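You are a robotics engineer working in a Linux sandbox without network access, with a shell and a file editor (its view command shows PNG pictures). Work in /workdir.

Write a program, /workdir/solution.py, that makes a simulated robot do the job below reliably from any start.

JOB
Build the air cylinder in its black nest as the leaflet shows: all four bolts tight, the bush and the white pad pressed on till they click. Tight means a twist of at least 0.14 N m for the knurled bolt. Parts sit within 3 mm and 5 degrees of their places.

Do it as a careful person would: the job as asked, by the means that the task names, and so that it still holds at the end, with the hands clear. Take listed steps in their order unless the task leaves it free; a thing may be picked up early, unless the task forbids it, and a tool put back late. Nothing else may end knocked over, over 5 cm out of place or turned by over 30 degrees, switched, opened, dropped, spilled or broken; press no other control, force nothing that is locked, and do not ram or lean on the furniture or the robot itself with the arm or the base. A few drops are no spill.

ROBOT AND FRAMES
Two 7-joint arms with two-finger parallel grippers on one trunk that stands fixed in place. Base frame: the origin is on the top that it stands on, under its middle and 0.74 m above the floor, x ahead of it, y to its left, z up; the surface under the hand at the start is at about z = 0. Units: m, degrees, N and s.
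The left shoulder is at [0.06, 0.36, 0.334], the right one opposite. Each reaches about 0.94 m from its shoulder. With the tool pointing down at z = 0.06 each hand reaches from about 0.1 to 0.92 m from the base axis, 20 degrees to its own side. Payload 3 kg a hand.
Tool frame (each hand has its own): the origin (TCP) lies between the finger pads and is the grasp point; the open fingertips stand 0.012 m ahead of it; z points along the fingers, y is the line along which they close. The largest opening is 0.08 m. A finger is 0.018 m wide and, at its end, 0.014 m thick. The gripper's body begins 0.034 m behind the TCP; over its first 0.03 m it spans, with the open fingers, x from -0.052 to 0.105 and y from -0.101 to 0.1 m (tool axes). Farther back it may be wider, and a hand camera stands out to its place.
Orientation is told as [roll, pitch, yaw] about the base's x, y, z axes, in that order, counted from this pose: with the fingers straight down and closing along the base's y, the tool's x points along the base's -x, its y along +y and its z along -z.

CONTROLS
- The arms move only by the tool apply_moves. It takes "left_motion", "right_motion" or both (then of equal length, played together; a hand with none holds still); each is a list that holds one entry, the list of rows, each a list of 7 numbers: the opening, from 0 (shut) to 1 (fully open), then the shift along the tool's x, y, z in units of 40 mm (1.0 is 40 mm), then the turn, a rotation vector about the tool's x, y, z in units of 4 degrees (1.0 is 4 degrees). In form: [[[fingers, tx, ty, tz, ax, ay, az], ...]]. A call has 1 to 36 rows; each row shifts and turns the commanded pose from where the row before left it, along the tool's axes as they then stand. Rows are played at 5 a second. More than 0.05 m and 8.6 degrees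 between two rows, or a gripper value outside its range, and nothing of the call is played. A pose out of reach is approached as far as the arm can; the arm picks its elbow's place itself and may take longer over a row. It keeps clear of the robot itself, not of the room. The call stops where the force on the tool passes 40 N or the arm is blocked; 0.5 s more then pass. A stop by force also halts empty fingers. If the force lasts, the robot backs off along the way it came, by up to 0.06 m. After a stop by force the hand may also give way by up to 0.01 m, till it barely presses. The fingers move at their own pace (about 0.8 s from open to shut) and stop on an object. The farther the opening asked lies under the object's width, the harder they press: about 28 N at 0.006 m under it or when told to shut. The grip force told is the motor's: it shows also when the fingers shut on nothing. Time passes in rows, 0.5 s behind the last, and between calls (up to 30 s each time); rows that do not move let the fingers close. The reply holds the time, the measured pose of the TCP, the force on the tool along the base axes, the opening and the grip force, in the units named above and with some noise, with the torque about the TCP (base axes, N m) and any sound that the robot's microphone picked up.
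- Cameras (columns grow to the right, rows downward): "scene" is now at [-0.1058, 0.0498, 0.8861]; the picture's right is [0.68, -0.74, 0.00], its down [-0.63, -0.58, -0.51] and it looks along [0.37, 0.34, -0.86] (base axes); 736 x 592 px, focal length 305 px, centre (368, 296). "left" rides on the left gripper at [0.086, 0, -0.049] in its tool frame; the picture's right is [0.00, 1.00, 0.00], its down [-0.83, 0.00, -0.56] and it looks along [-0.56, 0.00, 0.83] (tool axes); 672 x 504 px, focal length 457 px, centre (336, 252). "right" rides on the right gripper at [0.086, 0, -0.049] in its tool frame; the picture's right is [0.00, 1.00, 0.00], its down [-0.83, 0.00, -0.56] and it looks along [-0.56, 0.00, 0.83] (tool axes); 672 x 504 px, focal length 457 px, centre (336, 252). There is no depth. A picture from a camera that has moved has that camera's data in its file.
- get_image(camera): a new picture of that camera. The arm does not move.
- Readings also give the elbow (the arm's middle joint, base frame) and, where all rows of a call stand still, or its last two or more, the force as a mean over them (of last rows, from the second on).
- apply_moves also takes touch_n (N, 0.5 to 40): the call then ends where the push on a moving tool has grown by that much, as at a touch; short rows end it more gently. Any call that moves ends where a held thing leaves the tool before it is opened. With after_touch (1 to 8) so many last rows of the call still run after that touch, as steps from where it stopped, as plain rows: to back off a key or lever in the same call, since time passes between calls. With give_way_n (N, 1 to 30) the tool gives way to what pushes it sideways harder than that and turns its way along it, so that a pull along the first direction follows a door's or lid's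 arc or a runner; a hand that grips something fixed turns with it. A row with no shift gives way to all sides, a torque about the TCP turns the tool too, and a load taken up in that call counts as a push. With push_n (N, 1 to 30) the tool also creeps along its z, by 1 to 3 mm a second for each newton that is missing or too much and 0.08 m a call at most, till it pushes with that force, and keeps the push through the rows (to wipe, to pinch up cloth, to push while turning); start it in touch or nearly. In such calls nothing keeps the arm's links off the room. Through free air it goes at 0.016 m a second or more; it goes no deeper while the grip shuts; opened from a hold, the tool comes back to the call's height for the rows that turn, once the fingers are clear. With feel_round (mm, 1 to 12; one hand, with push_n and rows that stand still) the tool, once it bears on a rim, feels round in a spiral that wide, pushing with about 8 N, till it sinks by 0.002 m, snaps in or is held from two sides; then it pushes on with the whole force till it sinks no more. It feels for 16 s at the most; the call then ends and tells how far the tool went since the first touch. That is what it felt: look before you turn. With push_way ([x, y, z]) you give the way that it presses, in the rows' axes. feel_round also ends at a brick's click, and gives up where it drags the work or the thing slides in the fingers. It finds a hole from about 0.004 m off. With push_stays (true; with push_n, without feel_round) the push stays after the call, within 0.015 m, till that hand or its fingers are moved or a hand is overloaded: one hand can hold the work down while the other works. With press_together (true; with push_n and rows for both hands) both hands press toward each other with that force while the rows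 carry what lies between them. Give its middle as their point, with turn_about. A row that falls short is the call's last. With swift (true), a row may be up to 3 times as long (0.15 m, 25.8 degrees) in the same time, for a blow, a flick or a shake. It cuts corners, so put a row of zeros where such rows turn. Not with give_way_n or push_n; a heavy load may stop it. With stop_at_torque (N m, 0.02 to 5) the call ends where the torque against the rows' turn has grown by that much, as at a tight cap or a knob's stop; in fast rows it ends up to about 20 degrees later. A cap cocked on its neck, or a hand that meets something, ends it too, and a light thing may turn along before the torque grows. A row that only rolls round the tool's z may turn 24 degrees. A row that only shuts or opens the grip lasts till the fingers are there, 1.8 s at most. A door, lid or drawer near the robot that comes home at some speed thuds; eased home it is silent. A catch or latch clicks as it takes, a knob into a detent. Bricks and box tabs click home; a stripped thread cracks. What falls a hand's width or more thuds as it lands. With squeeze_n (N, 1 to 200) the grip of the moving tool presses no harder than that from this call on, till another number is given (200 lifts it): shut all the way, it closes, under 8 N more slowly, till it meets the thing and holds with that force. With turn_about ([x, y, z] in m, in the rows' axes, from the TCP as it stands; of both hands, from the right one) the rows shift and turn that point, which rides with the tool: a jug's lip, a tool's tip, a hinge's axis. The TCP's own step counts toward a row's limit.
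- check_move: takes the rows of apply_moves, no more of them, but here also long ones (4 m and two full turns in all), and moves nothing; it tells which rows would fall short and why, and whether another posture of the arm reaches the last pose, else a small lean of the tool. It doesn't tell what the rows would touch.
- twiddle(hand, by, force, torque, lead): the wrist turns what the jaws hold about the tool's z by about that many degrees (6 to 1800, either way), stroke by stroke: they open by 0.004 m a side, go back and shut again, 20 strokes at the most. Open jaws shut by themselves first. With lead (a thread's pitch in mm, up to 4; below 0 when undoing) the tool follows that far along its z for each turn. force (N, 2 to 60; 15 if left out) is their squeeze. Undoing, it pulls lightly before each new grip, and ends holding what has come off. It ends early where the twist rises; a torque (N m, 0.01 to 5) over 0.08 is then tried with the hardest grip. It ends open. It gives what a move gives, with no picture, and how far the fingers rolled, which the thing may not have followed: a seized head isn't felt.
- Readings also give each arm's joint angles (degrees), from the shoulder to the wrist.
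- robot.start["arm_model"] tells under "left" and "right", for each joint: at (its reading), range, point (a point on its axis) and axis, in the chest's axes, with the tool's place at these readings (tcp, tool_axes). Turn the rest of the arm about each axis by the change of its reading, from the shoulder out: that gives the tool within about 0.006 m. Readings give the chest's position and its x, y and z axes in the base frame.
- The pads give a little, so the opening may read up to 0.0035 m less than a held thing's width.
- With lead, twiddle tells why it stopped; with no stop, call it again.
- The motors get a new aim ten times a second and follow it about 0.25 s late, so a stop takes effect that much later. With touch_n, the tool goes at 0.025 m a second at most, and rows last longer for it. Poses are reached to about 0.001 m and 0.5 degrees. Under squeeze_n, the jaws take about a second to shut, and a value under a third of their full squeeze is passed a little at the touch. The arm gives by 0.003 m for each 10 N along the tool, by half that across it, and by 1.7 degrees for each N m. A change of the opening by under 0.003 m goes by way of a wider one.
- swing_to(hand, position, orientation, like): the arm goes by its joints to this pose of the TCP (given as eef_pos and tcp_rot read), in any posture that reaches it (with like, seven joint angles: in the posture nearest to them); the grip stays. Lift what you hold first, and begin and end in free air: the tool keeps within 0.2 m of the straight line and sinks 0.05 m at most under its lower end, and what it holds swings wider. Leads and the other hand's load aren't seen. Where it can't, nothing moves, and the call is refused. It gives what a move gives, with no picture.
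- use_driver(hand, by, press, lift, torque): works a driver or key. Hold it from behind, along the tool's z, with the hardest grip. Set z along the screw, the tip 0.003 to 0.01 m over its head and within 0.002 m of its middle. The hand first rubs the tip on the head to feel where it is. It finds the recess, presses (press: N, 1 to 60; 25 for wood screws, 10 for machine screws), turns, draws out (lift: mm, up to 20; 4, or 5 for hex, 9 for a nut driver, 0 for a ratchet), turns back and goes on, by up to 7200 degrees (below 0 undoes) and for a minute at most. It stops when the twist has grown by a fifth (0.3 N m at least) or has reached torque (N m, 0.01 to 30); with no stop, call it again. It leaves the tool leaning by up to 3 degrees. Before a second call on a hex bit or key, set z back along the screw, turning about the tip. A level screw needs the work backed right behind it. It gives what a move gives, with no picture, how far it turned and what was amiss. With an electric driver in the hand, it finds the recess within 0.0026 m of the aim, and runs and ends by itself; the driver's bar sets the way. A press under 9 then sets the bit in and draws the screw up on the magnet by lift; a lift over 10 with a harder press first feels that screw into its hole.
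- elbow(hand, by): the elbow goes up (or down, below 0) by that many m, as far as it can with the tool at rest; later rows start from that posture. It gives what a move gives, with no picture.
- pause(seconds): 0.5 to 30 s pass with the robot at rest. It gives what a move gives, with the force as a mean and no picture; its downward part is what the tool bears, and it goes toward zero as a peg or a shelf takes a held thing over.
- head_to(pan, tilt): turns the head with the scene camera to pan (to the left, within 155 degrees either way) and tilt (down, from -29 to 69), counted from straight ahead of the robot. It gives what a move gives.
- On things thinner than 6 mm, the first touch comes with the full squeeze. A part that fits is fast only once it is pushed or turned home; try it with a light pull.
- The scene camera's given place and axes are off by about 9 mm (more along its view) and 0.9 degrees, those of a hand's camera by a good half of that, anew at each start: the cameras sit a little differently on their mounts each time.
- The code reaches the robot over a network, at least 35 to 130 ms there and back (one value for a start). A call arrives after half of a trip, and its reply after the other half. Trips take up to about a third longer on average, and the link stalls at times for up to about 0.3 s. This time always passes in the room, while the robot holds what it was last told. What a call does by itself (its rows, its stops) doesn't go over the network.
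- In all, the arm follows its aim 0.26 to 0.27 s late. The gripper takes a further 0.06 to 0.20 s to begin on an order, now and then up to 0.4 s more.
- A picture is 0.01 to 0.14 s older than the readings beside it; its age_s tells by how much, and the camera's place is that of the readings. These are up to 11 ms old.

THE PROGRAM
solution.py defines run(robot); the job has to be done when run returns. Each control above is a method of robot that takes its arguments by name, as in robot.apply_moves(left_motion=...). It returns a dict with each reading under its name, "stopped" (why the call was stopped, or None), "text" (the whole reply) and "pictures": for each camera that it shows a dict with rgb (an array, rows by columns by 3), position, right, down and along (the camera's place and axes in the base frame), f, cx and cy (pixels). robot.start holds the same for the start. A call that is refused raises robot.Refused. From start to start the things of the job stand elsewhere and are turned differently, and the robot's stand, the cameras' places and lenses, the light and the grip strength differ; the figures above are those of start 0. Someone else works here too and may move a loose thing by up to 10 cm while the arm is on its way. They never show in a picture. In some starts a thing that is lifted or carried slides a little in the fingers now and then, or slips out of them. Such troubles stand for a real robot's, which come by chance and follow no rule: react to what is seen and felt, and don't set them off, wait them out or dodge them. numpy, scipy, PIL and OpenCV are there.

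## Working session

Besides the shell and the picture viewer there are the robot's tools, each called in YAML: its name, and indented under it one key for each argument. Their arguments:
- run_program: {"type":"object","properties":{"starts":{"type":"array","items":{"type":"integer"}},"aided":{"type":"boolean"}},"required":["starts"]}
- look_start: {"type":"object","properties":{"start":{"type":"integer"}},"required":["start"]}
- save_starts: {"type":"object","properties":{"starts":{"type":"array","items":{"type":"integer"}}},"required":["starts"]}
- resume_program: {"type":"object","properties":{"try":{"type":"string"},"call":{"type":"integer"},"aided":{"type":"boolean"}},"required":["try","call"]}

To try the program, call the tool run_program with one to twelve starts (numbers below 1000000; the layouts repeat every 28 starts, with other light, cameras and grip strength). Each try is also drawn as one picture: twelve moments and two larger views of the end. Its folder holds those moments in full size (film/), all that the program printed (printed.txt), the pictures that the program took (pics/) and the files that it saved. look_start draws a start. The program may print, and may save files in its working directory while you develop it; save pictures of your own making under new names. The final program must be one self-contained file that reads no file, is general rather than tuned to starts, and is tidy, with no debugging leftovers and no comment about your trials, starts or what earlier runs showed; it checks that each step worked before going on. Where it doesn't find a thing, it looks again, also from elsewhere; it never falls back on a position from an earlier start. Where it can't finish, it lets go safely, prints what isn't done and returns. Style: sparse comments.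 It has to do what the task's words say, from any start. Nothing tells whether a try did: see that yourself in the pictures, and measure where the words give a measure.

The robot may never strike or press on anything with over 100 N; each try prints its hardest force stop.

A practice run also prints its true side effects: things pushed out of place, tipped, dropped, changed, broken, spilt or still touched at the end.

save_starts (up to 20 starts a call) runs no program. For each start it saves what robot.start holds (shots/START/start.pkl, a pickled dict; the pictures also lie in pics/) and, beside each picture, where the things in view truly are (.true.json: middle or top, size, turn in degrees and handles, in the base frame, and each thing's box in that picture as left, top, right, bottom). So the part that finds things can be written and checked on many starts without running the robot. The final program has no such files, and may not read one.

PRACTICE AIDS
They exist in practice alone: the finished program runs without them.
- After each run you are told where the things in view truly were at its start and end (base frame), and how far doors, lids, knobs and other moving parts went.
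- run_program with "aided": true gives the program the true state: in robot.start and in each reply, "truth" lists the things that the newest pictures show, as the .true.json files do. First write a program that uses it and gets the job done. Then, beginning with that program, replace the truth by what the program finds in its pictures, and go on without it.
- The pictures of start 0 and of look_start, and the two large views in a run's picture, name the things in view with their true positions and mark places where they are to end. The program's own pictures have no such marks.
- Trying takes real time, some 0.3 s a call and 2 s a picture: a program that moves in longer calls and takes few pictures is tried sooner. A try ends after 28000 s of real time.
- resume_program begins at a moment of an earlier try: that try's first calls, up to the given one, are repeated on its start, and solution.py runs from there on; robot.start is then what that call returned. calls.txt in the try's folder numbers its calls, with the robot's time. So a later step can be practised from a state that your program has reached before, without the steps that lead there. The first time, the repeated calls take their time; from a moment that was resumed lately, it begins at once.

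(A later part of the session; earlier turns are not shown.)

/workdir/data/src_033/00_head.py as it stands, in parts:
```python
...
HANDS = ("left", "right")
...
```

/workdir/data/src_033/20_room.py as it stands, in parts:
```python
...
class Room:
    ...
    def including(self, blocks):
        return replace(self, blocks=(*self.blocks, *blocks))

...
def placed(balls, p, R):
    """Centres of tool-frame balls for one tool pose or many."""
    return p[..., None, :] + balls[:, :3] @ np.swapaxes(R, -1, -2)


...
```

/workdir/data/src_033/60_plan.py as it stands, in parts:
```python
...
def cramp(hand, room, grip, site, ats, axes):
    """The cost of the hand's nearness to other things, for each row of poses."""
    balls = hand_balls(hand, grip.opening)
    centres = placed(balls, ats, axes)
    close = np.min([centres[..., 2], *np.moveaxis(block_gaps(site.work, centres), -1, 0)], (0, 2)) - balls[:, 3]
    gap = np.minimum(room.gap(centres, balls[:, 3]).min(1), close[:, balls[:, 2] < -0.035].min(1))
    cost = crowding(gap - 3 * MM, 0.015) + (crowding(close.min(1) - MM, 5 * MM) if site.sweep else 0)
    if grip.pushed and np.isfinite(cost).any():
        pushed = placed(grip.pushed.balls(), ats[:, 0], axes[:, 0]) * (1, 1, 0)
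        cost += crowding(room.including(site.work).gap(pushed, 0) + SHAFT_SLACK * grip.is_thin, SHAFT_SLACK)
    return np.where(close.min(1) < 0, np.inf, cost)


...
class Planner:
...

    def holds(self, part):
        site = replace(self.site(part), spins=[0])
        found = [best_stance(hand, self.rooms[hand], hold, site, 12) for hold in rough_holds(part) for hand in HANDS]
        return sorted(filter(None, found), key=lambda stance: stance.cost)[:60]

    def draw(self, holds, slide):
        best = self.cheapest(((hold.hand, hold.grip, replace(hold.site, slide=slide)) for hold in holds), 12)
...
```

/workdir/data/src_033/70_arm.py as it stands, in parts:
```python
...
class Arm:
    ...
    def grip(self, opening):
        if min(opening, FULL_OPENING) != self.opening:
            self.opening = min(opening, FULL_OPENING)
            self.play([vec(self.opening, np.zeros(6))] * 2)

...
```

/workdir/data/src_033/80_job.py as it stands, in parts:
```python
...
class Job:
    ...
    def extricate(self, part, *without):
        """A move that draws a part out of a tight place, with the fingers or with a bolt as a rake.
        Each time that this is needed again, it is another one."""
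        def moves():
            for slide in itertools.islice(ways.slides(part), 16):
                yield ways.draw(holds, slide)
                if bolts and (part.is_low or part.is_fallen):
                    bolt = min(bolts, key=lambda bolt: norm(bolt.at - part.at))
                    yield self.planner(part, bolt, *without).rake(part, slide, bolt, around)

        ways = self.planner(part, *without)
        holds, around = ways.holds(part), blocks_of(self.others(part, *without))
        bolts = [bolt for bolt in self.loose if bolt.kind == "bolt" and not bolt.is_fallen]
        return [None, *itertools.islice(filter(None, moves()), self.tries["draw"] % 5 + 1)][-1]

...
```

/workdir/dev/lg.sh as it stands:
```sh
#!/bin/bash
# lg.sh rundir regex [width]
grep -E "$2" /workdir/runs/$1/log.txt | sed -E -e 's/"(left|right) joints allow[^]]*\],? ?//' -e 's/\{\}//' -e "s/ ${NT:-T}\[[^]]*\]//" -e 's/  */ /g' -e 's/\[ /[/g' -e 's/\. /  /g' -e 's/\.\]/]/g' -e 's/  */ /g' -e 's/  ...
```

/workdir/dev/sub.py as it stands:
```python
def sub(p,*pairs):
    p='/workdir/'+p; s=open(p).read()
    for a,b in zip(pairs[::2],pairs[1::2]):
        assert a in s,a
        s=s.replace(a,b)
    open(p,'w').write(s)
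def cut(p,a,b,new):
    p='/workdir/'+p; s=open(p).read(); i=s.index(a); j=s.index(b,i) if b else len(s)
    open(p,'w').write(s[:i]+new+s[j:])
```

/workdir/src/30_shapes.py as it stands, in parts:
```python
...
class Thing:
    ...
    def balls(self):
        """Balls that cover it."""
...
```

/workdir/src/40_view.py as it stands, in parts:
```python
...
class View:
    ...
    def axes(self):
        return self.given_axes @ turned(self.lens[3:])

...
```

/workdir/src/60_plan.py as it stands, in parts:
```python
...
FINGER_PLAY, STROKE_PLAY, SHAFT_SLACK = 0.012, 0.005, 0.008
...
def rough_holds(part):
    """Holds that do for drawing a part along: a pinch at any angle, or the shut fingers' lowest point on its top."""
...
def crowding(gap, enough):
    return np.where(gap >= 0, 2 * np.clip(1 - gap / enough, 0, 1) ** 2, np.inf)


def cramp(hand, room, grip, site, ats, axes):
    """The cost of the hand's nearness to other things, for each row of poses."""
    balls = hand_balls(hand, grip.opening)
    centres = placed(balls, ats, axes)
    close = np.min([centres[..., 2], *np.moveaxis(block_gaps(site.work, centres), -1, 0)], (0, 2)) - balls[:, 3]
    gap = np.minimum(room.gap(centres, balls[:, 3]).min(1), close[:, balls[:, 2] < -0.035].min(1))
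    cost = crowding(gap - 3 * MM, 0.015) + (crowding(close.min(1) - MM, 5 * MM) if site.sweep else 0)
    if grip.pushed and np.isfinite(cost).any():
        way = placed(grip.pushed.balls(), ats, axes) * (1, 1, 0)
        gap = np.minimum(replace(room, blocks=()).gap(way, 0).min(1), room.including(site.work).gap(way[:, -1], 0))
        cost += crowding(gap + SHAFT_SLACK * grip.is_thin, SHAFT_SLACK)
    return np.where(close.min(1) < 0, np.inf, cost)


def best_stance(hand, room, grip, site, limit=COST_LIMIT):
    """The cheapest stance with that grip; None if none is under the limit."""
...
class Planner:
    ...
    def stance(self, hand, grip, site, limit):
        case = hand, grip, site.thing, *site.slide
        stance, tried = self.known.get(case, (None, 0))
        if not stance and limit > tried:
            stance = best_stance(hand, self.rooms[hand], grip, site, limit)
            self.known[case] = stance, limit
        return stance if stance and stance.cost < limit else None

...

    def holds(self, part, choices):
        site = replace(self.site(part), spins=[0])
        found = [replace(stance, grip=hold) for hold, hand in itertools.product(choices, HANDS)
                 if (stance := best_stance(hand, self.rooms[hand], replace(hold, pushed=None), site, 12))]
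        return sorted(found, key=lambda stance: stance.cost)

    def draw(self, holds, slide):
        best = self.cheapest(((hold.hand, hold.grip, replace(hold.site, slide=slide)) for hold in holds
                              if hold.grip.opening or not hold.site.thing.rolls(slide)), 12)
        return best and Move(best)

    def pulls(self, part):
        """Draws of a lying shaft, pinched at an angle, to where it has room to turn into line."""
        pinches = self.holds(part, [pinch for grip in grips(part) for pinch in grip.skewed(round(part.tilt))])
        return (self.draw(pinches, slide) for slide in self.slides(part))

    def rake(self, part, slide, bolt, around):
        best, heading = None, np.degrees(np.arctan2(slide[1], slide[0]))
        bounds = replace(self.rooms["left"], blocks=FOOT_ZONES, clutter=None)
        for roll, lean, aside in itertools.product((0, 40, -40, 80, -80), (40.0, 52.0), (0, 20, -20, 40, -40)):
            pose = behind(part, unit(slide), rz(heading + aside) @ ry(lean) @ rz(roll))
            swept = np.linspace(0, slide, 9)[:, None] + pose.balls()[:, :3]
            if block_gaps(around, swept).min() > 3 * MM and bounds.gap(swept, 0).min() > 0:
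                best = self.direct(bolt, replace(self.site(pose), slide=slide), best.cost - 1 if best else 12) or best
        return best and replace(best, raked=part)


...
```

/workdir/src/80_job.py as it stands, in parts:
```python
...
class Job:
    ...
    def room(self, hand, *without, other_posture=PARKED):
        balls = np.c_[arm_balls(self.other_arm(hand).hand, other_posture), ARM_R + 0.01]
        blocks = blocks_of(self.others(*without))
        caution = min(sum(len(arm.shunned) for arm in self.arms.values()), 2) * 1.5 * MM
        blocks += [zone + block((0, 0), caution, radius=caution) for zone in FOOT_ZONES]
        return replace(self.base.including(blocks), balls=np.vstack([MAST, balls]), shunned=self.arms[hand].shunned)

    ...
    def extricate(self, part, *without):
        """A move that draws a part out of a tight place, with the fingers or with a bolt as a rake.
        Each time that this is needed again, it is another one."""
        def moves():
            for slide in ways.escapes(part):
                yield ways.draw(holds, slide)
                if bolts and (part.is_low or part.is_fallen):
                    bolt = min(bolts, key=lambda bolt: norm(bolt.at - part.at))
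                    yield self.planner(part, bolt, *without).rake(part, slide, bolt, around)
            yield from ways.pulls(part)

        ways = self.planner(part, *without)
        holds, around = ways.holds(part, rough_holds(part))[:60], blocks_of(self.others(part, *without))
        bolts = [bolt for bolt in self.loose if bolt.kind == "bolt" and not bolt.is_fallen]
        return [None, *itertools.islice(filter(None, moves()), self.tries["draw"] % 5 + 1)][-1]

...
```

```bash
cd /workdir && cat > /tmp/e.py <<'E'
exec(open('/workdir/dev/sub.py').read())
sub('src/60_plan.py','''        way = placed(grip.pushed.balls(), ats, axes) * (1, 1, 0)
        gap = np.minimum(replace(room, blocks=()).gap(way, 0).min(1), room.including(site.work).gap(way[:, -1], 0))
        cost += crowding(gap + SHAFT_SLACK * grip.is_thin, SHAFT_SLACK)
''','''        pushed = placed(grip.pushed.balls(), ats[:, 0], axes[:, 0]) * (1, 1, 0)
        cost += crowding(room.including(site.work).gap(pushed, 0) + SHAFT_SLACK * grip.is_thin, SHAFT_SLACK)
''')
cut('src/60_plan.py','    def holds(self, part, choices):','    def draw(','''    def holds(self, part):
        site = replace(self.site(part), spins=[0])
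        found = [best_stance(hand, self.rooms[hand], hold, site, 12) for hold in rough_holds(part) for hand in HANDS]
        return sorted(filter(None, found), key=lambda stance: stance.cost)[:60]

''')
cut('src/60_plan.py','    def pulls(','    def rake(','')
sub('src/80_job.py','''            yield from ways.pulls(part)
''','','ways.holds(part, rough_holds(part))[:60]','ways.holds(part)')
E
python /tmp/e.py; dev/mk.sh; dev/lg.sh 033_start299 "SEARCHED|TROUBLE|>> (take|set|draw|rake|put|res)|==== " 200 | sed -n 18,90p; grep -n "passed\|overload\|40 N" runs/033_start299/log.txt | cut -c1-330
```

```text
>> set_down stance magnet ring left rise 70 [461.4 -34 14.8] [0 -12 -142.5] q[40 26 2 122 19 35 -116] cost 0.8 held [0.4 0 10.3]
>> take stance magnet ring right rise 70 [460.3 -35.8 13.7] [0 0 150] q[54 21 -14 134 11 26 -119] cost 0.5 held [0 0 9.1]
>> put magnet ring stance magnet ring right rise 69 [280.8 265.1 123.7] [0 0 37.4] q[55 30 18 100 -11 52 40] cost 0.6 held [0 0 9.1]
==== step 5 spring after call 350 real 619 cpu 75
>> take stance spring left rise 70 [318.2 458.4 36.6] [0 36 15] q[-20 3 1 154 -3 59 -2] cost 1.4 held [-8.3 0 15.4]
>> put spring stance spring left rise 95 [283.8 264.4 120.6] [0 36 -22.6] q[26 -20 -3 157 -0 79 1] cost 1.5 held [-8.3 0 15.4]
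==== step 6 front head after call 395 real 681 cpu 82
>> take stance front head right rise 70 [398 63.4 23.3] [0 -12 173.6] q[51 24 -1 123 16 40 -137] cost 1.4 held [1.3 0 12.3]
>> put front head stance front head right rise 89 [280.5 263.3 113.3] [0 -12 89.9] q[65 23 5 111 4 35 -23] cost 2.5 held [1.3 0 12.3]
==== step 7 bush after call 439 real 765 cpu 85
>> take stance bush right rise 70 [369.7 208.4 25.2] [0 0 7.5] q[69 36 -9 105 8 40 49] cost 0.7 held [0 0 14.6]
>> put bush stance bush right rise 79 [280.6 265.1 125.2] [0 0 -105.1] q[58 28 15 100 -9 53 -179] cost 0.5 held [0 0 14.6]
!! TROUBLE in put the bush has left the fingers
>> SEARCHED bush [353.3 249.4 7.2] yaw 140.1 lean [-41.6 34.7] tilt 71 middle [345.7 255.8 10.6] from [353 230.2 130.8] None [460, 464, 468, 473, 477, 481]
>> draw stance bush left rise 70 [349.2 250.6 41.4] [-8 42 30] q[15 5 -9 153 36 60 10] cost 7.1 held [-20.2 9.5 22]
>> SEARCHED bush [351.7 246.1 7.2] yaw 149.6 lean [-46.7 27.4] tilt 71 middle [343.1 251.1 10.6] from [345.6 416 10.6] None [510, 514, 520, 525, 529, 542]
>> take stance bolt right rise 70 [302.9 137 127.7] [0 -18 -120] q[60 20 4 110 -0 68 -176] cost 0.9 held [17.3 0 58.2]
>> rake bush [351.7 246.1 7.2] yaw 149.6 lean [-46.7 27.4] stance bolt right rise 70 [353.3 289.4 98.7] [0 22 75] q[71 61 -11 45 5 96 -11] cost 1.0 held [17.3 0 58.2]
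>> set_down stance bolt right rise 70 [302 136.5 127.9] [0.3 -16.5 -120] q[61 19 3 111 -0 66 -176] cost 0.2 held [16.4 -0.3 58.6]
>> SEARCHED bush [351.5 245.9 7.2] yaw 149.6 lean [-46.7 27.4] tilt 71 middle [342.9 251 10.6] from [348.8 272.8 10.6] None [608, 612, 616]
>> draw stance bush left rise 70 [345.8 244.9 41.4] [-8 42 30] q[21 4 -14 153 37 60 10] cost 7.4 held [-20.9 9.8 21.3]
>> SEARCHED bush [353.5 252.9 12] yaw 139.2 lean [-43.4 37.4] tilt 90 middle [345.4 259.8 12] from [357.8 309.4 10.6] None [645, 649, 655, 660, 664, 679]
>> take stance bolt right rise 70 [304.2 138.7 127.9] [0 -42 -120] q[60 37 4 84 0 101 -176] cost 1.4 held [38.3 0 47.5]
>> rake bush [353.5 252.9 12] yaw 139.2 lean [-43.4 37.4] stance bolt right rise 70 [355.3 296.8 100.1] [0 -2 75] q[63 39 3 86 -2 53 -8] cost 1.9 held [38.3 0 47.5]
>> set_down stance bolt right rise 70 [303.4 137.5 128.2] [-0.3 -40 -120.1] q[60 35 4 87 1 98 -176] cost 0.2 held [37.7 0.2 48.3]
>> SEARCHED bush [375.5 278.6 12] yaw 139.0 lean [-43.2 37.6] tilt 90 middle [367.5 285.6 12] from [350.9 281.4 12] None [772, 776, 780, 783, 786, 790, 793, 798, 802, 806, 809, 813]
>> draw stance bush right rise 70 [364.4 280.1 39.2] [8 -14 -135] q[68 55 -4 65 0 76 -161] cost 5.8 held [12.5 -5.1 24.4]
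>> SEARCHED bush [378 281.5 12] yaw 137.7 lean [-42.3 38.6] tilt 90 middle [370.2 288.6 12] from [366.9 384.9 12] None [835, 840, 844, 848, 851, 855]
>> take stance bolt right rise 70 [303.3 135.4 127.9] [0 -42 -120] q[60 36 4 85 0 101 -176] cost 1.5 held [38.3 0 47.5]
>> rake bush [378 281.5 12] yaw 137.7 lean [-42.3 38.6] stance bolt right rise 70 [373 335.6 100.1] [0 -2 100] q[46 53 31 69 -26 63 -23] cost 1.9 held [38.3 0 47.5]
>> set_down stance bolt right rise 70 [302.3 134 127.3] [-0.5 -42.3 -120.2] q[60 36 4 85 1 101 -176] cost 0.3 held [39.3 0.3 45.7]
>> SEARCHED bush [365.5 290 12] yaw 144.4 lean [-46.6 33.4] tilt 90 middle [356.9 296.2 12] from [358.9 307.8 12] None [911, 916, 920, 924, 928, 932, 937, 940, 944, 948, 952, 956]
>> take stance bolt right rise 70 [301.9 136.9 128] [0 -24 -120] q[60 23 4 104 -0 76 -176] cost 1.0 held [23 0 56.6]
>> rake bush [365.5 290 12] yaw 144.4 lean [-46.6 33.4] stance bolt right rise 70 [347.1 332.8 99.3] [0 16 105] q[62 64 19 42 -25 90 -29] cost 1.9 held [23 0 56.6]
>> set_down stance bolt right rise 70 [300.9 134.8 130.2] [0 -19.9 -120] q[60 20 4 109 -0 71 -176] cost 0.2 held [21.4 0 59.5]
>> SEARCHED bush [365.5 289.9 12] yaw 143.8 lean [-46.2 33.8] tilt 90 middle [357 296.2 12] from [351.2 317.8 12] None [1009, 1014, 1018, 1022, 1026, 1030, 1035, 1038, 1042, 1047, 1051, 1055]
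>> draw stance bush left rise 70 [338.8 310 40] [-8 -28 -135] q[19 -3 -16 160 18 50 -149] cost 6.7 held [15.9 25.7 19.9]
>> SEARCHED bush [365.8 289.7 12] yaw 143.8 lean [-46.2 33.9] tilt 90 middle [357.3 296 12] from [315.6 450.8 12] None [1086, 1090, 1096, 1102, 1106, 1121]
>> take stance bolt right rise 70 [303.7 139.2 127.9] [0 -42 -120] q[60 37 4 84 0 101 -176] cost 1.4 held [38.3 0 47.5]
!! TROUBLE in take the bolt has left the fingers
>> SEARCHED bolt [300.6 133.1 6.1] yaw -63.0 tilt 0 middle [300.6 133.1 67.1] from [302.9 136.2 121.3] None [1145, 1150, 1154]
>> draw stance bush left rise 70 [346.3 294.1 42.3] [-22 28 -15] q[-35 2 39 155 19 57 -20] cost 5.9 held [-23.2 12.5 18.6]
>> SEARCHED bush [365.8 290 12] yaw 144.3 lean [-46.6 33.4] tilt 90 middle [357.1 296.2 12] from [356.8 396.4 12] None [1180, 1184, 1190, 1195, 1199, 1214]
>> draw stance bush left rise 70 [356.8 293.1 39.9] [-8 42 30] q[15 6 -16 151 32 62 7] cost 6.4 held [-20 5.2 19]
>> SEARCHED bush [371.9 292.7 7.2] yaw 141.1 lean [-42.1 34.1] tilt 71 middle [364.1 299 10.6] from [331.5 392.9 12] None [1243, 1246, 1260]
>> take stance bush left rise 70 [349.2 313.9 17.3] [0 -18 -128.9] q[5 -3 2 167 32 30 -152] cost 8.3 held [-0 21 7]
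!! TROUBLE in take the fingers did not get the bush
>> SEARCHED bush [353.9 326.6 12] yaw 144.7 lean [-46.8 33.1] tilt 90 middle [345.3 332.8 12] from [364.1 298.9 10.6] None [1291, 1294, 1299]
>> take stance bolt right rise 70 [302.4 135.9 128.1] [0 -42 -123] q[64 36 -2 85 5 101 -176] cost 1.5 held [38.3 0 47.5]
>> rake bush [353.9 326.6 12] yaw 144.7 lean [-46.8 33.1] stance bolt right rise 70 [346.2 388.5 100.1] [-0 -2 110] q[54 66 34 45 -31 74 -32] cost 2.2 held [38.3 0 47.5]
>> set_down stance bolt right rise 70 [302.2 134.6 128.5] [0.9 -41.5 -123.3] q[58 36 6 86 0 100 -173] cost 0.4 held [38.7 -0.7 47.7]
>> SEARCHED bush [346 321 12] yaw 134.9 lean [-40.4 40.6] tilt 90 middle [338.5 328.5 12] from [326.6 344 12] None [1367, 1372, 1376, 1380, 1384, 1388]
>> draw stance bush right rise 70 [339.8 329.7 18.6] [0 -14 -135] q[54 68 25 49 -18 80 -152] cost 2.5 held [-0.1 0 6.8]
>> SEARCHED bush [324.8 340.7 12] yaw 136.4 lean [-41.5 39.5] tilt 90 middle [317.2 348 12] from [295.4 370.1 12] None [1412, 1417, 1421, 1425, 1429, 1433]
>> take stance bush left rise 26 [325.2 370.8 18.1] [0 30 136.4] q[-4 6 -1 168 123 27 10] cost 9.9 held [5.5 22 10.2]
>> put bush stance bush left rise 67 [285.8 262 132.5] [-0 -60 149.9] q[20 2 6 143 -3 95 -182] cost 0.8 held [5.5 0 10.2]
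>> reseat bush
==== step 8 bolt after call 1523 real 3075 cpu 720
>> take stance bolt right rise 70 [306.3 89 126] [0 0 90] q[64 5 -2 134 0 41 -29] cost 0.2 held [0 0 59]
>> put bolt 1 stance bolt right rise 155 [302.4 285.9 144] [0 0 -127.6] q[64 27 7 86 -3 67 -161] cost 0.3 held [0 0 59]
==== step 9 bolt after call 1561 real 3139 cpu 723
>> take stance bolt right rise 70 [299.2 129.1 126.1] [0 0 -123] q[64 10 0 127 -0 42 -173] cost 0.2 held [0 0 59]
>> put bolt 2 stance bolt right rise 157 [258.4 242.2 144] [0 0 74.9] q[54 17 20 101 -6 62 1] cost 0.4 held [0 0 59]
==== step 10 bolt after call 1599 real 3227 cpu 727
>> take stance bolt right rise 70 [317.8 -1.1 126] [0 0 75] q[61 -5 -6 147 -1 38 -20] cost 0.3 held [0 0 59]
>> put bolt 3 stance bolt right rise 157 [300.8 243.3 144] [0 0 97.4] q[68 19 1 97 -0 63 -29] cost 0.2 held [0 0 59]
==== step 11 bolt after call 1636 real 3303 cpu 729
>> take stance bolt right rise 70 [310.9 43.6 126.7] [-0 -6 67.5] q[60 -2 -2 145 2 31 -11] cost 0.6 held [5.7 0 59.4]
>> put bolt 4 stance bolt right rise 157 [258.4 286 144.7] [0 -6 112.4] q[41 25 37 95 -13 60 -32] cost 1.0 held [5.7 0 59.4]
==== step 12 wiper ring after call 1951 real 4196 cpu 738
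>> take stance wiper ring right rise 70 [91.5 121 13.5] [0 0 -82.5] q[12 50 70 135 -70 50 -146] cost 1.4 held [0 0 9]
>> put wiper ring stance wiper ring right rise 47 [279.6 264.7 145.5] [0 0 89.9] q[52 30 22 100 -13 53 -11] cost 0.5 held [0 0 9]
==== step 13 pad after call 1994 real 4250 cpu 740
1589:  1283 2022s apply l  o0 d[0. 0. 0.] r[0. 0. 0.] -> [341.9 322.1  15.4] [  -0.7  -18.2 -128.9] F[ 0.6 -0.6  0.4] T[10.  5. -2.] w37.0 q[   4   15    5  162   48   19 -168] stopped in row 1 (left hand): the force on the tool passed its limit at 47 N (the readings are from after the  
```

```bash
cd /workdir && dev/lg.sh 033_start297 "SEARCHED|TROUBLE|>> (take|set|draw|rake|put|res|pre)|==== " 200 | sed -n 3,22p; for r in 290 291; do grep -B4 -m1 "TROUBLE in confirm" runs/033_start$r/log.txt | cut -c1-200; done; grep -B8 -m1 "TROUBLE in take" runs/033_start291/log.txt | cut -c1-220; grep -A4 -m1 "TROUBLE in take" runs/033_start291/log.txt | cut -c1-220;  grep "SEARCHED" runs/033_start291/log.txt | cut -c1-200; grep "==== " runs/033_start292/log.txt | tail -4
```

```text
>> set_down stance rear head left rise 70 [310 -11.2 25.9] [0 42 90] q[54 11 -0 148 121 27 28] cost 2.5 held [-6.3 0 13]
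>> take stance rear head right rise 70 [310.9 -14.1 25.3] [0 12 90] q[62 11 -7 144 -10 35 -26] cost 1.8 held [-1.5 0 13.3]
>> put rear head stance rear head right rise 45 [331.1 264.8 33.3] [0 12 0] q[65 45 -0 90 14 52 55] cost 2.6 held [-1.5 0 13.3]
==== step 1 cushion ring after call 162 real 418 cpu 38
>> take stance cushion ring left rise 70 [167.6 479 15.6] [-0 36 7.5] q[89 88 -74 170 71 96 -74] cost 7.2 held [-1.7 0 11.9]
>> set_down stance cushion ring left rise 70 [405.4 3.6 15.6] [0 36 -15] q[41 31 0 112 16 71 16] cost 1.7 held [-1.7 0 11.9]
!! TROUBLE in set_down the cushion ring has left the fingers
>> SEARCHED cushion ring [379.6 15 0] yaw -0.0 tilt 0 middle [379.6 15 5] from [397.9 4.3 12.9] None [242, 247, 251]
>> take stance cushion ring right rise 70 [379.6 15 17] [0 0 -135] q[51 17 -1 139 1 24 -176] cost 0.2 held [0 0 12]
>> put cushion ring stance cushion ring right rise 38 [330.7 265.5 45.6] [0 0 15.2] q[70 42 -4 95 4 43 49] cost 0.3 held [0 0 12]
>> press cushion ring
!! TROUBLE in confirm the cushion ring is not seen in its place
!! TROUBLE in put the cushion ring is not seen in its place
>> SEARCHED cushion ring [331 265.2 25.9] yaw 54.8 tilt 0 middle [331 265.2 30.9] from [332.5 266.2 27] None [309, 314, 318]
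>> reseat cushion ring
>> press cushion ring
!! TROUBLE in confirm the cushion ring is not seen in its place
!! TROUBLE in reseat the cushion ring is not seen in its place
!! TROUBLE in recover the cushion ring is not seen in its place
>> SEARCHED cushion ring [330.9 265 25.5] yaw 132.6 tilt 0 middle [330.9 265 30.5] from [332.2 266.1 27] None [334, 339, 343]
  677 897s apply r  o25 d[  -5.1   -0.9 -157.3] r[0. 0. 0.] -> [353.4 243.1 295.5] [-0.2 -1.9 90.1] F[-0.2 -0.5 -0.1] T[ 1. -3.  1.] w25.3 q[ 61  22   4  94  -1  62 -26]  
    err [ 0.8 -0.3 -5.5] [0.  0.1 0.1]
  678 899s apply r  o80 d[0. 0. 0.] r[0. 0. 0.] -> [353.4 243.2 295.5] [-0.2 -2.  90.1] F[-0.2  1.6 -0.7] T[-1. -1.  2.] w79.9 q[ 61  22   4  94  -1  62 -26]  
fit locate [680] bolt [351.8 243.2  24. ] yaw 0.0 lean [0. 0.] moved [ 0.4 -0.4  0. ] c 0.36 
!! TROUBLE in confirm the bolt 3 is not seen in its place
  648 898s apply r  o25 d[ -15.9   -1.4 -153.7] r[0. 0. 0.] -> [351.  385.  291.4] [-0.6 -5.7 67.3] F[-0.6 -0.1 -0.7] T[-4.  0. -3.] w25.0 q[68 52  1 46 -1 76  2]  
    err [-0.1 -0.4 -8.3] [-0.2 -0.  -0.2]
  649 899s apply r  o80 d[0. 0. 0.] r[0. 0. 0.] -> [351.  385.  291.5] [-0.6 -5.7 67.3] F[ 0.   0.3 -0.3] T[ 0.  2. -1.] w79.9 q[68 52  1 46 -1 76  2]  
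fit locate [651] bolt [351.3 386.4  24. ] yaw -0.1 lean [0. 0.] moved [ 0.1 -0.9  0. ] c 0.34 
!! TROUBLE in confirm the bolt 1 is not seen in its place
  391 558s apply l 'touch_n': 4.0 o40 d[20.5  0.  46.1] r[0. 0. 0.] -> [347.  469.2  34.9] [  -0.1  -23.9 -127.4] F[0.4 0.5 0.2] T[ 6.  1. -3.] w40.3 q[ -18   14   -4  156   23   34 -172]  
    err [-1.8  0.9 -0.1] [0.1 0.  0.1]
fit locate [393] magnet ring [347.2 465.7   0. ] yaw -0.0 lean [0. 0.] moved [0.5 0.1 0. ] c 0.61 
  394 560s apply l  o40 d[ 0.4  0.3 -0.2] r[0. 0. 0.] -> [348.4 469.2  34.9] [  -0.1  -23.9 -127.4] F[-0.1 -0.2 -0.2] T[4. 1. 0.] w40.3 q[ -18   14   -4  156   23   34 -172]  
    err [-0.9  0.8 -0.1] [0.1 0.  0.1]
  395 562s apply l 'touch_n': 4.0 o40 d[ 7.9  0.  17.8] r[0. 0. 0.] -> [348.6 467.   15.3] [  -0.1  -23.9 -127.4] F[ 0.1  0.  -0.1] T[0. 1. 1.] w40.3 q[ -19   18   -3  155   25   31 -174]  
    err [-0.7 -1.4 -0.2] [0.1 0.  0.1]
  396 563s apply l  o0 d[0. 0. 0.] r[0. 0. 0.] -> [348.6 467.   15.3] [  -0.1  -23.9 -127.4] F[-0.2 -0.1  0.7] T[-3. -2.  1.] w0.1 q[ -19   18   -3  155   25   31 -174]  
!! TROUBLE in take the fingers did not get the magnet ring
!! TROUBLE in take the fingers did not get the magnet ring
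  397 564s apply l  o8 d[0. 0. 0.] r[0. 0. 0.] -> [348.6 467.   15.3] [  -0.1  -23.9 -127.4] F[0.4 0.1 0.3] T[ 0. -1. -4.] w7.8 q[ -19   18   -3  155   25   31 -174]  
  398 566s apply l  o8 d[-28.5   0.  -63.9] r[0. 0. 0.] -> [348.1 468.2  86.6] [  -0.1  -23.9 -127.4] F[0.1 0.5 1.3] T[-2.  1. -2.] w7.8 q[ -18    3   -6  158   17   42 -167]  
    err [-1.2 -0.2  1.1] [0.1 0.  0.1]
>> recover magnet ring [347.2 465.7   0. ] yaw -0.0 lean [0. 0.] magnet ring
>> SEARCHED cushion ring [213.5 368.2   0. ] yaw -0.0 lean [0. 0.] tilt 0 middle [213.5 368.2   5. ] from [213.2 368.6   5. ] None [227, 232, 236]
>> SEARCHED magnet ring [320.  451.3   0. ] yaw -0.0 lean [0. 0.] tilt 0 middle [320.  451.3   4.6] from [347.2 465.7   4.6] None [405, 408, 412, 419]
>> SEARCHED bolt [351.7 386.8  24. ] yaw -0.1 lean [0. 0.] tilt 0 middle [351.7 386.8  85. ] from [351.2 387.3  85. ] None [657, 662, 666, 672, 677, 692]
==== step 10 bolt after call 1031 real 2095 cpu 380
==== step 11 bolt after call 1065 real 2160 cpu 382
==== step 12 wiper ring after call 1479 real 3477 cpu 394
==== step 13 pad after call 1518 real 3536 cpu 395
```

```bash
cd /workdir && for f in $(grep -l ">> draw" runs/*/log.txt); do echo $f; awk '/>> draw/{p=1;print substr($0,1,150);next} p&&/push_n|fit locate|touch_n.: 6/{print substr($0,1,230)} p&&/SEARCHED/{print substr($0,1,230);p=0}' $f | sed 's/  */ /g; s/q\[[^]]*\]//' | head -14; done 2>&1 | tail -120
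```

```text
fit locate [241] piston [244. 378. 0.] yaw -0.0 lean [0. 0.] moved [ 0.1 -0. 0. ] c 0.35 TRUE [243. 378. 56.] z[0.0, 0.112] yaw -177.0 tilt 0
runs/024_start158/log.txt
>> draw stance piston left rise 70 [177.2 472.9 38.3] [ 8. 42. 45.]  cost 2.1 held [-16.3 -15.1 20.1]
fit locate [300] piston [135. 489.5 16.9] yaw -28.7 lean [ 50. -27.3] moved [-0.2 0.3 0. ] c 0.50 TRUE [184. 463. 11.] z[-0.012, 0.034] yaw 8.0 tilt 96
fit locate [304] piston [135. 489.5 16.9] yaw -28.7 lean [ 50. -27.4] moved [0.1 0.1 0. ] c 0.45 TRUE [184. 463. 11.] z[-0.012, 0.034] yaw 8.0 tilt 96
 307 451s apply l 'push_n': 4.0, 'push_way': [-0.67, -0.1, 0.74] o0 d[0. 0. 0.] r[0. 0. 0.] -> [177.9 473.5 33.4] [ 7.8 42.2 44.7] F[ 1. -0.4 0.9] T[-1. 1. -4.] w0.2  
 308 454s apply l 'push_n': 4.0, 'push_way': [-0.67, -0.1, 0.74] o0 d[-15.8 -19. -17. ] r[0. 0. 0.] -> [207.6 473.5 26.1] [ 7.8 42.2 44.7] F[ 0.3 0.5 -0.1] T[ 1. 3. -2.] w0.2  
>> draw stance piston left rise 70 [191.1 451.3 38.3] [-8. 42. 30.]  cost 2.2 held [-16.3 15.1 20.1]
fit locate [326] piston [133.5 486.5 16.9] yaw -27.5 lean [ 50.5 -26.3] moved [0.1 0.3 0. ] c 0.48 TRUE [183. 461. 11.] z[-0.012, 0.034] yaw -74.0 tilt 96
fit locate [330] piston [133.6 486.7 16.9] yaw -27.8 lean [ 50.4 -26.5] moved [0.1 0.1 0. ] c 0.41 TRUE [183. 461. 11.] z[-0.012, 0.034] yaw -74.0 tilt 96
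 333 490s apply l 'push_n': 4.0, 'push_way': [-0.67, 0.1, 0.74] o0 d[0. 0. 0.] r[0. 0. 0.] -> [189.9 450.8 34.4] [-8. 42. 29.9] F[-1.2 -0.2 0.6] T[-2. -3. 2.] w0.0  
 334 492s apply l 'push_n': 4.0, 'push_way': [-0.67, 0.1, 0.74] o0 d[-19.4 -17.1 -15.2] r[0. 0. 0.] -> [219.7 450.7 27.4] [-8. 42. 29.8] F[ 0. 0.5 -0.2] T[-3. 1. -2.] w0.0  
>> draw stance piston left rise 70 [191.4 451.3 38.3] [-8. 42. 30.]  cost 2.2 held [-16.3 15.1 20.1]
fit locate [352] piston [133.6 486.4 16.9] yaw -27.5 lean [ 50.5 -26.3] moved [-0. 0.2 0. ] c 0.48 TRUE [183. 461. 11.] z[-0.012, 0.034] yaw -74.0 tilt 96
fit locate [356] piston [133.5 486.7 16.9] yaw -27.8 lean [ 50.4 -26.6] moved [-0.1 0.2 0. ] c 0.42 TRUE [183. 461. 11.] z[-0.012, 0.034] yaw -74.0 tilt 96
 359 528s apply l 'push_n': 4.0, 'push_way': [-0.67, 0.1, 0.74] o0 d[0. 0. 0.] r[0. 0. 0.] -> [190.1 450.6 34.3] [-8.2 41.9 29.8] F[-0.4 -0.9 0.2] T[ 0. 4. -2.] w0.0  
runs/024_start166/log.txt
>> draw stance bush left rise 70 [459.1 25.5 42.4] [-22. 18. 165.]  cost 4.4 held [-12.7 18.3 22.6]
fit locate [455] bush [445. 11.2 12. ] yaw 39.1 lean [44.5 36.1] moved [-0.2 -0.4 0. ] c 0.34 TRUE [453. 18. 12.] z[-0.005, 0.029] yaw 129.0 tilt 90
fit locate [459] bush [445. 11.1 12. ] yaw 39.0 lean [44.5 36.1] moved [-0.1 -0.1 0. ] c 0.37 TRUE [453. 18. 12.] z[-0.005, 0.029] yaw 129.0 tilt 90
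 462 618s apply l 'push_n': 4.0, 'push_way': [-0.31, 0.36, 0.88] o0 d[0. 0. 0.] r[0. 0. 0.] -> [458.2 26.1 40.7] [-21.9 18. 165.2] F[-1. 0.9 4.8] T[-4. 2. 2.] w0.0  
 463 623s apply l 'push_n': 4.0, 'push_way': [-0.31, 0.36, 0.88] o0 d[66.9 74. -6.5] r[0. 0. 0.] -> [508.8 -58.5 18.3] [-22. 17.7 165.1] F[-3.6 3.7 5.4] T[-1. 7. -3.] w0.0  
>> draw stance bush left rise 70 [469.3 13.1 36.9] [-16. 6. 165.]  cost 1.3 held [-10.1 16.9 22.2]
fit locate [499] bush [451.1 -0.9 6.5] yaw 38.2 lean [42.5 33.5] moved [-0.6 0.1 0. ] c 0.43 TRUE [459. 5. 10.] z[-0.007, 0.028] yaw 133.0 tilt 71
fit locate [503] bush [451.2 -1.2 6.5] yaw 38.6 lean [42.3 33.8] moved [ 0.1 -0.4 0. ] c 0.43 TRUE [459. 5. 10.] z[-0.007, 0.028] yaw 133.0 tilt 71
>> draw stance bush left rise 70 [468.6 12.2 36.9] [-16. 6. 165.]  cost 1.2 held [-10.1 16.9 22.2]
fit locate [524] bush [450.8 -2.1 6.5] yaw 39.8 lean [41.6 34.7] moved [-0.4 -0. 0. ] c 0.43 TRUE [459. 5. 10.] z[-0.007, 0.028] yaw 135.0 tilt 71
fit locate [528] bush [450.8 -2.2 6.5] yaw 39.8 lean [41.6 34.7] moved [ 0.1 -0.1 0. ] c 0.42 TRUE [459. 5. 10.] z[-0.007, 0.028] yaw 135.0 tilt 71
>> draw stance bush left rise 70 [468.7 12.3 36.9] [-16. 6. 165.]  cost 1.2 held [-10.1 16.9 22.2]
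fit locate [549] bush [450.8 -2. 6.5] yaw 39.8 lean [41.7 34.6] moved [-0.5 0. 0. ] c 0.45 TRUE [459. 5. 10.] z[-0.007, 0.028] yaw 135.0 tilt 71
fit locate [553] bush [450.7 -2. 6.5] yaw 39.9 lean [41.5 34.8] moved [-0.1 0. 0. ] c 0.44 TRUE [459. 5. 10.] z[-0.007, 0.028] yaw 135.0 tilt 71
runs/027_start171/log.txt
>> draw stance bolt left rise 70 [402.2 574.6 32.5] [-8. 6. 60.]  cost 1.8 held [-63.8 4.5 19.2]
fit locate [800] bolt [491.6 617.4 2.9] yaw 169.0 lean [-56.1 11. ] moved [0.4 0.2 0. ] c 0.44 TRUE [432. 629. 6.] z[-0.009, 0.021] yaw -100.0 tilt 87
fit locate [804] bolt [491.9 619.5 2.9] yaw 170.0 lean [-56.3 10. ] moved [ 0.3 2.1 -0. ] c 0.41 TRUE [432. 629. 6.] z[-0.009, 0.021] yaw -100.0 tilt 87
 807 1245s apply l 'push_n': 4.0, 'push_way': [-0.1, 0.14, 0.98] o0 d[0. 0. 0.] r[0. 0. 0.] -> [403.6 575.8 26.4] [-8. 6.2 60.9] F[ 0.7 -0.3 0.1] T[1. 2. 0.] w0.0  
 808 1250s apply l 'push_n': 4.0, 'push_way': [-0.1, 0.14, 0.98] o0 d[75.2 65.9 -1.3] r[0. 0. 0.] -> [310.4 541.2 15. ] [-8. 6. 60.9] F[2.2 0. 4.4] T[ 2. 4. -5.] w0.0  
>> SEARCHED bolt [491.2 616.9 2.9] yaw 169.0 lean [-56.2 10.9] tilt 87 middle [431.4 628.5 6.3] from [338. 595.9 6.3] TRUE [432. 629. 6.] z[-0.009, 0.021] yaw -100.0 tilt 87 [814, 817, 822]
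>> draw stance bolt left rise 70 [402.2 574.5 32.5] [-8. 6. 60.]  cost 1.8 held [-63.8 4.5 19.2]
fit locate [828] bolt [491.4 616.9 2.9] yaw 169.0 lean [-56.1 10.9] moved [ 0.2 -0. 0. ] c 0.41 TRUE [432. 629. 6.] z[-0.009, 0.021] yaw -100.0 tilt 87
fit locate [832] bolt [491.8 619.5 2.9] yaw 170.1 lean [-56.4 9.8] moved [0.4 2.6 0. ] c 0.40 TRUE [432. 629. 6.] z[-0.009, 0.021] yaw -100.0 tilt 87
 835 1302s apply l 'push_n': 4.0, 'push_way': [-0.1, 0.14, 0.98] o0 d[0. 0. 0.] r[0. 0. 0.] -> [404.2 574.8 25.4] [-7.9 6. 61. ] F[-0.8 0.6 0. ] T[ 0. 2. -2.] w0.0  
 836 1307s apply l 'push_n': 4.0, 'push_way': [-0.1, 0.14, 0.98] o0 d[75. 66.1 -1.3] r[0. 0. 0.] -> [311.2 540.7 14.8] [-8. 5.8 60.9] F[2.5 1.5 3. ] T[ 5. -2. -6.] w0.0  
>> SEARCHED bolt [491.4 617.1 2.9] yaw 169.1 lean [-56.2 10.8] tilt 87 middle [431.6 628.7 6.3] from [337.8 595.8 6.3] TRUE [432. 629. 6.] z[-0.009, 0.021] yaw -100.0 tilt 87 [842, 845, 850]
>> draw stance bolt left rise 70 [402.4 574.6 32.5] [-8. 6. 60.]  cost 1.8 held [-63.8 4.5 19.2]
fit locate [856] bolt [491.5 616.9 2.9] yaw 168.9 lean [-56.1 11. ] moved [ 0.1 -0.2 0. ] c 0.41 TRUE [432. 629. 6.] z[-0.009, 0.021] yaw -100.0 tilt 87
runs/027_start175/log.txt
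>> draw stance bush left rise 70 [477.7 434.2 43.4] [ 22. 18. -150.]  cost 4.3 held [-15.9 -13.6 26.1
fit locate [483] bush [474.8 442.4 7.2] yaw -114.1 lean [-22.1 -49.4] moved [-0.4 -0.3 0. ] c 0.45 TRUE [471. 433. 11.] z[-0.006, 0.027] yaw -144.0 tilt 71
fit locate [487] bush [474.6 442.1 7.2] yaw -114.6 lean [-22.6 -49.3] moved [-0.2 -0.3 0. ] c 0.41 TRUE [471. 433. 11.] z[-0.006, 0.027] yaw -144.0 tilt 71
 490 698s apply l 'push_n': 4.0, 'push_way': [-0.31, -0.36, 0.88] o0 d[0. 0. 0.] r[0. 0. 0.] -> [476.8 433.4 38.1] [ 22. 18.2 -150.3] F[-1.2 1.1 5.2] T[ 1. 0. -2.] w0.1  
 491 703s apply l 'push_n': 4.0, 'push_way': [-0.31, -0.36, 0.88] o0 d[ -0.2 -92.7 -37.5] r[0. 0. 0.] -> [428.1 517.8 18.3] [ 22.3 18.2 -150.3] F[ 3.4 -4.8 6.1] T[-5. 2. 0.] w0.1  
>> SEARCHED bush [475.6 442.4 7.2] yaw -113.4 lean [-21.6 -49.7] tilt 71 middle [471.6 433.2 10.6] from [420.4 519.6 10.6] TRUE [471. 433. 10.] z[-0.007, 0.028] yaw -153.0 tilt 71 [502, 505, 509, 513, 516, 520]
>> draw stance bush left rise 70 [478.1 433.8 43.4] [ 22. 18. -150.]  cost 4.2 held [-15.8 -13.5 26.1
fit locate [532] bush [475.4 442.3 7.2] yaw -112.8 lean [-21. -49.9] moved [-0.1 -0.2 0. ] c 0.45 TRUE [471. 433. 10.] z[-0.007, 0.028] yaw -153.0 tilt 71
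fit locate [536] bush [475. 442.3 7.2] yaw -113.0 lean [-21.2 -49.9] moved [-0.5 0.1 0. ] c 0.40 TRUE [471. 433. 10.] z[-0.007, 0.028] yaw -153.0 tilt 71
 539 797s apply l 'push_n': 4.0, 'push_way': [-0.31, -0.36, 0.88] o0 d[0. 0. 0.] r[0. 0. 0.] -> [477.5 432.7 38.8] [ 22.1 18. -149.7] F[0. 0.1 2.7] T[ 4. 4. -2.] w0.0  
 540 803s apply l 'push_n': 4.0, 'push_way': [-0.31, -0.36, 0.88] o0 d[ 0.7 -92.8 -37.2] r[0. 0. 0.] -> [428. 518.1 18.3] [ 22.4 18. -149.7] F[ 2.4 -5. 5.3] T[-4. -2. 6.] w0.0  
>> SEARCHED bush [475.4 442.2 7.2] yaw -113.1 lean [-21.3 -49.8] tilt 71 middle [471.5 432.9 10.6] from [421. 519.7 10.6] TRUE [471. 433. 10.] z[-0.007, 0.028] yaw -153.0 tilt 71 [551, 554, 558, 562, 565, 569]
>> draw stance bush left rise 70 [478. 433.5 43.4] [ 22. 18. -150.]  cost 4.3 held [-15.8 -13.5 26.2
fit locate [592] bush [475.3 442.2 7.2] yaw -112.7 lean [-20.9 -50. ] moved [-0.1 0.1 0. ] c 0.43 TRUE [471. 433. 10.] z[-0.007, 0.028] yaw -153.0 tilt 71
runs/027_start187/log.txt
>> draw stance spring right rise 70 [273.8 176.1 52.3] [ -8. 42. 180.]  cost 2.5 held [-21.7 16. 26. ]
fit locate [427] spring [276.1 164. -2. ] yaw -0.0 lean [0. 0.] moved [-0.3 0.1 -0. ] c 0.40 TRUE [276. 164. 20.] z[0.0, 0.04] yaw -52.0 tilt 180
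fit locate [431] spring [276.3 164.1 -2. ] yaw -0.0 lean [0. 0.] moved [0.1 0.1 0. ] c 0.44 TRUE [276. 164. 20.] z[0.0, 0.04] yaw -52.0 tilt 180
>> SEARCHED spring [276.7 160.6 -2. ] yaw 156.6 lean [0. 0.] tilt 0 middle [276.7 160.6 17. ] from [276.3 164.1 17. ] TRUE [276. 161. 20.] z[0.0, 0.04] yaw -51.0 tilt 180 [440, 443, 447]
>> draw stance spring right rise 70 [274.1 172.8 52.3] [ -8. 42. 180.]  cost 3.1 held [-21.7 16. 26. ]
fit locate [453] spring [276.1 160.7 -2. ] yaw 156.6 lean [0. 0.] moved [-0.6 0.1 -0. ] c 0.41 TRUE [276. 161. 20.] z[0.0, 0.04] yaw -51.0 tilt 180
fit locate [457] spring [276. 160.7 -2. ] yaw 156.6 lean [0. 0.] moved [-0.1 -0. 0. ] c 0.40 TRUE [276. 161. 20.] z[0.0, 0.04] yaw -51.0 tilt 180
>> SEARCHED spring [277.1 158.1 -2. ] yaw -0.0 lean [0. 0.] tilt 0 middle [277.1 158.1 17. ] from [276. 160.7 17. ] TRUE [277. 159. 20.] z[0.0, 0.04] yaw -51.0 tilt 180 [466, 469, 473]
>> draw stance spring right rise 70 [274.5 170.3 52.3] [ -8. 42. 180.]  cost 3.6 held [-21.7 16. 26. 
fit locate [479] spring [275.9 157.9 -2. ] yaw -0.0 lean [0. 0.] moved [-1.2 -0.2 -0. ] c 0.38 TRUE [277. 159. 20.] z[0.0, 0.04] yaw -51.0 tilt 180
fit locate [483] spring [276.3 158.2 -2. ] yaw -0.0 lean [0. 0.] moved [0.4 0.3 0. ] c 0.40 TRUE [277. 159. 20.] z[0.0, 0.04] yaw -51.0 tilt 180
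>> SEARCHED spring [276.5 157.4 -2. ] yaw -0.0 lean [0. 0.] tilt 0 middle [276.5 157.4 17. ] from [276.3 158.2 17. ] TRUE [277. 158. 20.] z[0.0, 0.04] yaw -51.0 tilt 180 [496, 501, 505]
>> draw stance spring right rise 70 [273.8 169.6 52.3] [ -8. 42. 180.]  cost 3.9 held [-21.7 16. 26. 
fit locate [543] spring [276. 157.6 -2. ] yaw -0.0 lean [0. 0.] moved [-0.4 0.1 -0. ] c 0.40 TRUE [277. 158. 20.] z[0.0, 0.04] yaw -51.0 tilt 180
runs/029_start224/log.txt
>> draw stance spring left rise 70 [455.8 703. 16.4] [ 0. 42. -150.]  cost 5.6 held [-0. -0. 7.3]
fit locate [430] spring [455.9 687.4 11. ] yaw 76.6 lean [13.3 55.7] moved [0.8 0.4 0. ] c 0.30 TRUE [460. 706. 10.] z[-0.003, 0.024] yaw -15.0 tilt 90
fit locate [434] spring [455.7 687.2 11. ] yaw 76.3 lean [13.6 55.7] moved [-0.2 -0.2 0. ] c 0.26 TRUE [460. 706. 10.] z[-0.003, 0.024] yaw -15.0 tilt 90
 439 616s apply l 'touch_n': 6.0 o0 d[-65.2 47.9 -58.7] r[0. 0. 0.] -> [406. 617.2 17.1] [ 0. 42.1 -148.7] F[-0.1 0.1 -0.3] T[-2. 0. -3.] w20.7  
>> SEARCHED None None from [410.2 619.1 11. ] TRUE [421. 625. 10.] z[-0.003, 0.024] yaw -59.0 tilt 90 [449, 454, 458, 464, 469, 473, 477, 482, 486, 491, 496, 500, 504, 507, 516, 526, 530, 534, 537, 540, 544, 551, 556, 560, 565, 
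runs/029_start226/log.txt
>> draw stance wiper ring right rise 70 [356.8 337.2 16.4] [ 0. 42. -165.]  cost 4.0 held [0.3 0. 9.1]
fit locate [694] wiper ring [359.5 335.7 9.9] yaw 41.7 lean [42.7 38.1] moved [-0. -0.2 0. ] c 0.34 TRUE [363. 339. 10.] z[-0.004, 0.024] yaw -49.0 tilt 90
fit locate [698] wiper ring [359.8 335.4 9.9] yaw 42.3 lean [42.4 38.5] moved [ 0.3 -0.3 0. ] c 0.31 TRUE [363. 339. 10.] z[-0.004, 0.024] yaw -49.0 tilt 90
 703 973s apply r 'touch_n': 6.0 o0 d[-31.8 42. -28.7] r[0. 0. 0.] -> [327.7 284.9 17.1] [ -0.1 41.8 -164.5] F[-0.5 -0.1 0.2] T[ 2. -1. -1.] w19.7  
>> SEARCHED wiper ring [334.7 290.5 9.9] yaw -138.9 lean [-43.2 -37.7] tilt 90 middle [331.3 287.5 9.9] from [333.1 286.5 9.9] TRUE [332. 287. 10.] z[-0.004, 0.024] yaw -49.0 tilt 90 [711, 715, 719]
runs/029_start230/log.txt
>> draw stance bolt left rise 70 [464.8 420.8 31.6] [-8. 0. 0.]  cost 5.7 held [ 13. -37.2 30.8]
fit locate [750] bolt [437.8 320.4 2.9] yaw 76.3 lean [13.5 55.6] moved [ 0.4 -0.1 0. ] c 0.43 TRUE [452. 380. 6.] z[-0.01, 0.023] yaw 170.0 tilt 87
fit locate [754] bolt [437.9 320.4 2.9] yaw 76.3 lean [13.5 55.6] moved [ 0.1 -0. 0. ] c 0.42 TRUE [452. 380. 6.] z[-0.01, 0.023] yaw 170.0 tilt 87
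 757 1116s apply l 'push_n': 4.0, 'push_way': [-0.0, 0.14, 0.99] o0 d[0. 0. 0.] r[0. 0. 0.] -> [465.7 420.3 32. ] [-7.7 -0.1 -0.1] F[0.2 0.3 3.4] T[ 6. 3. -2.] w0.3  
 758 1119s apply l 'push_n': 4.0, 'push_way': [-0.0, 0.14, 0.99] o0 d[ 50. 85.8 -12.1] r[0. 0. 0.] -> [445. 457.5 32.4] [-7.5 -0.3 -0.1] F[ 0.2 -0.1 0. ] T[0. 1. 5.] w0.3  stopped in row 13 (lef
>> SEARCHED bolt [424.7 351.3 2.9] yaw 76.7 lean [13.2 55.7] tilt 87 middle [438.8 410.5 6.3] from [402.3 466.2 6.3] TRUE [439. 411. 6.] z[-0.008, 0.021] yaw 166.0 tilt 87 [764, 768, 773]
runs/029_start241/log.txt
>> draw stance piston right rise 70 [397.7 235.4 105.2] [ -0. 14. 105.]  cost 1.2 held [-14.5 -4.4 43.1]
fit locate [513] piston [384.2 238.4 6.8] yaw -2.7 lean [18.2 -0.9] moved [ 0.9 -3.5 0. ] c 0.47 TRUE [401. 238. 59.] z[-0.001, 0.119] yaw -46.0 tilt 18
fit locate [517] piston [384.2 238.4 6.8] yaw -1.3 lean [18.2 -0.4] moved [ 0. -0. 0.] c 0.51 TRUE [401. 238. 59.] z[-0.001, 0.119] yaw -46.0 tilt 18
 522 784s apply r 'touch_n': 6.0 o0 d[-84.5 -49.2 -21.1] r[0. 0. 0.] -> [414.8 323.9 106.4] [ 0. 14.1 109.6] F[ 0.9 0.5 -0.8] T[-1. 0. 5.] w9.4  
>> SEARCHED piston [411.3 333.9 0. ] yaw -0.0 lean [0. 0.] tilt 0 middle [411.3 333.9 56. ] from [419.4 336.4 59.9] TRUE [411. 334. 56.] z[0.0, 0.112] yaw -48.0 tilt 0 [530, 534, 538]
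runs/029_start242/log.txt
>> draw stance spring right rise 70 [477.5 260. 37.6] [ 8. -14. 0.]  cost 5.9 held [ 11.7 -15.5 22.6]
fit locate [402] spring [471.1 230.2 11. ] yaw 94.8 lean [-4.8 57.1] moved [-2.5 1.4 0. ] c 0.23 TRUE [472. 249. 10.] z[-0.003, 0.024] yaw 5.0 tilt 90
>> SEARCHED spring [470.3 270. 11. ] yaw -86.1 lean [ 3.9 -57.2] tilt 90 middle [471.6 251.1 11. ] from [472.2 247.8 11. ] TRUE [472. 249. 10.] z[-0.003, 0.024] yaw 5.0 tilt 90 [408, 412, 416, 420, 424, 428]
runs/033_start299/log.txt
>> draw stance bush left rise 70 [349.2 250.6 41.4] [-8. 42. 30.]  cost 7.1 held [-20.2 9.5 22. ]
fit locate [496] bush [353.4 249.4 7.2] yaw 140.9 lean [-42. 34.2] moved [0.1 0. 0. ] c 0.42 
fit locate [500] bush [353.5 249.7 7.2] yaw 141.3 lean [-42.3 33.8] moved [0. 0.3 0. ] c 0.35 
 503 704s apply l 'push_n': 4.0, 'push_way': [-0.67, 0.1, 0.74] o0 d[0. 0. 0.] r[0. 0. 0.] -> [349.3 250.9 40.6] [-7.6 42.1 31.4] F[-0.8 0.2 4.1] T[2. 6. 0.] w0.0  
 504 712s apply l 'push_n': 4.0, 'push_way': [-0.67, 0.1, 0.74] o0 d[-61.6 127.8 -74. ] r[0. 0. 0.] -> [350.2 409.8 16.2] [-7.8 42.2 31.4] F[-0.3 -4.6 4.7] T[-3. 3. 6.] w0.0  
>> SEARCHED bush [351.7 246.1 7.2] yaw 149.6 lean [-46.7 27.4] tilt 71 middle [343.1 251.1 10.6] from [345.6 416. 10.6] None [510, 514, 520, 525, 529, 542]
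>> draw stance bush left rise 70 [345.8 244.9 41.4] [-8. 42. 30.]  cost 7.4 held [-20.9 9.8 21.3]
fit locate [631] bush [352.1 246.6 7.2] yaw 150.5 lean [-47.1 26.7] moved [0.6 0.6 0. ] c 0.42 
fit locate [635] bush [351. 246.6 7.2] yaw 150.7 lean [-47.3 26.5] moved [-1.1 0. 0. ] c 0.22 
 638 940s apply l 'push_n': 4.0, 'push_way': [-0.67, 0.1, 0.74] o0 d[0. 0. 0.] r[0. 0. 0.] -> [344.2 245. 40.6] [-7.8 42.2 31.2] F[-0.9 0.2 4. ] T[1. 6. 0.] w0.0  
 639 943s apply l 'push_n': 4.0, 'push_way': [-0.67, 0.1, 0.74] o0 d[-32.1 37.2 -34.4] r[0. 0. 0.] -> [359.4 302.7 29. ] [-7.9 42.1 31.2] F[ 0.8 0.5 -1.1] T[ 2. -1. 0.] w0.0  
>> SEARCHED bush [353.5 252.9 12. ] yaw 139.2 lean [-43.4 37.4] tilt 90 middle [345.4 259.8 12. ] from [357.8 309.4 10.6] None [645, 649, 655, 660, 664, 679]
>> draw stance bush right rise 70 [364.4 280.1 39.2] [ 8. -14. -135.]  cost 5.8 held [12.5 -5.1 24.4]
fit locate [819] bush [375.2 278. 12. ] yaw 139.3 lean [-43.4 37.4] moved [-0.3 -0.6 0. ] c 0.39 
```

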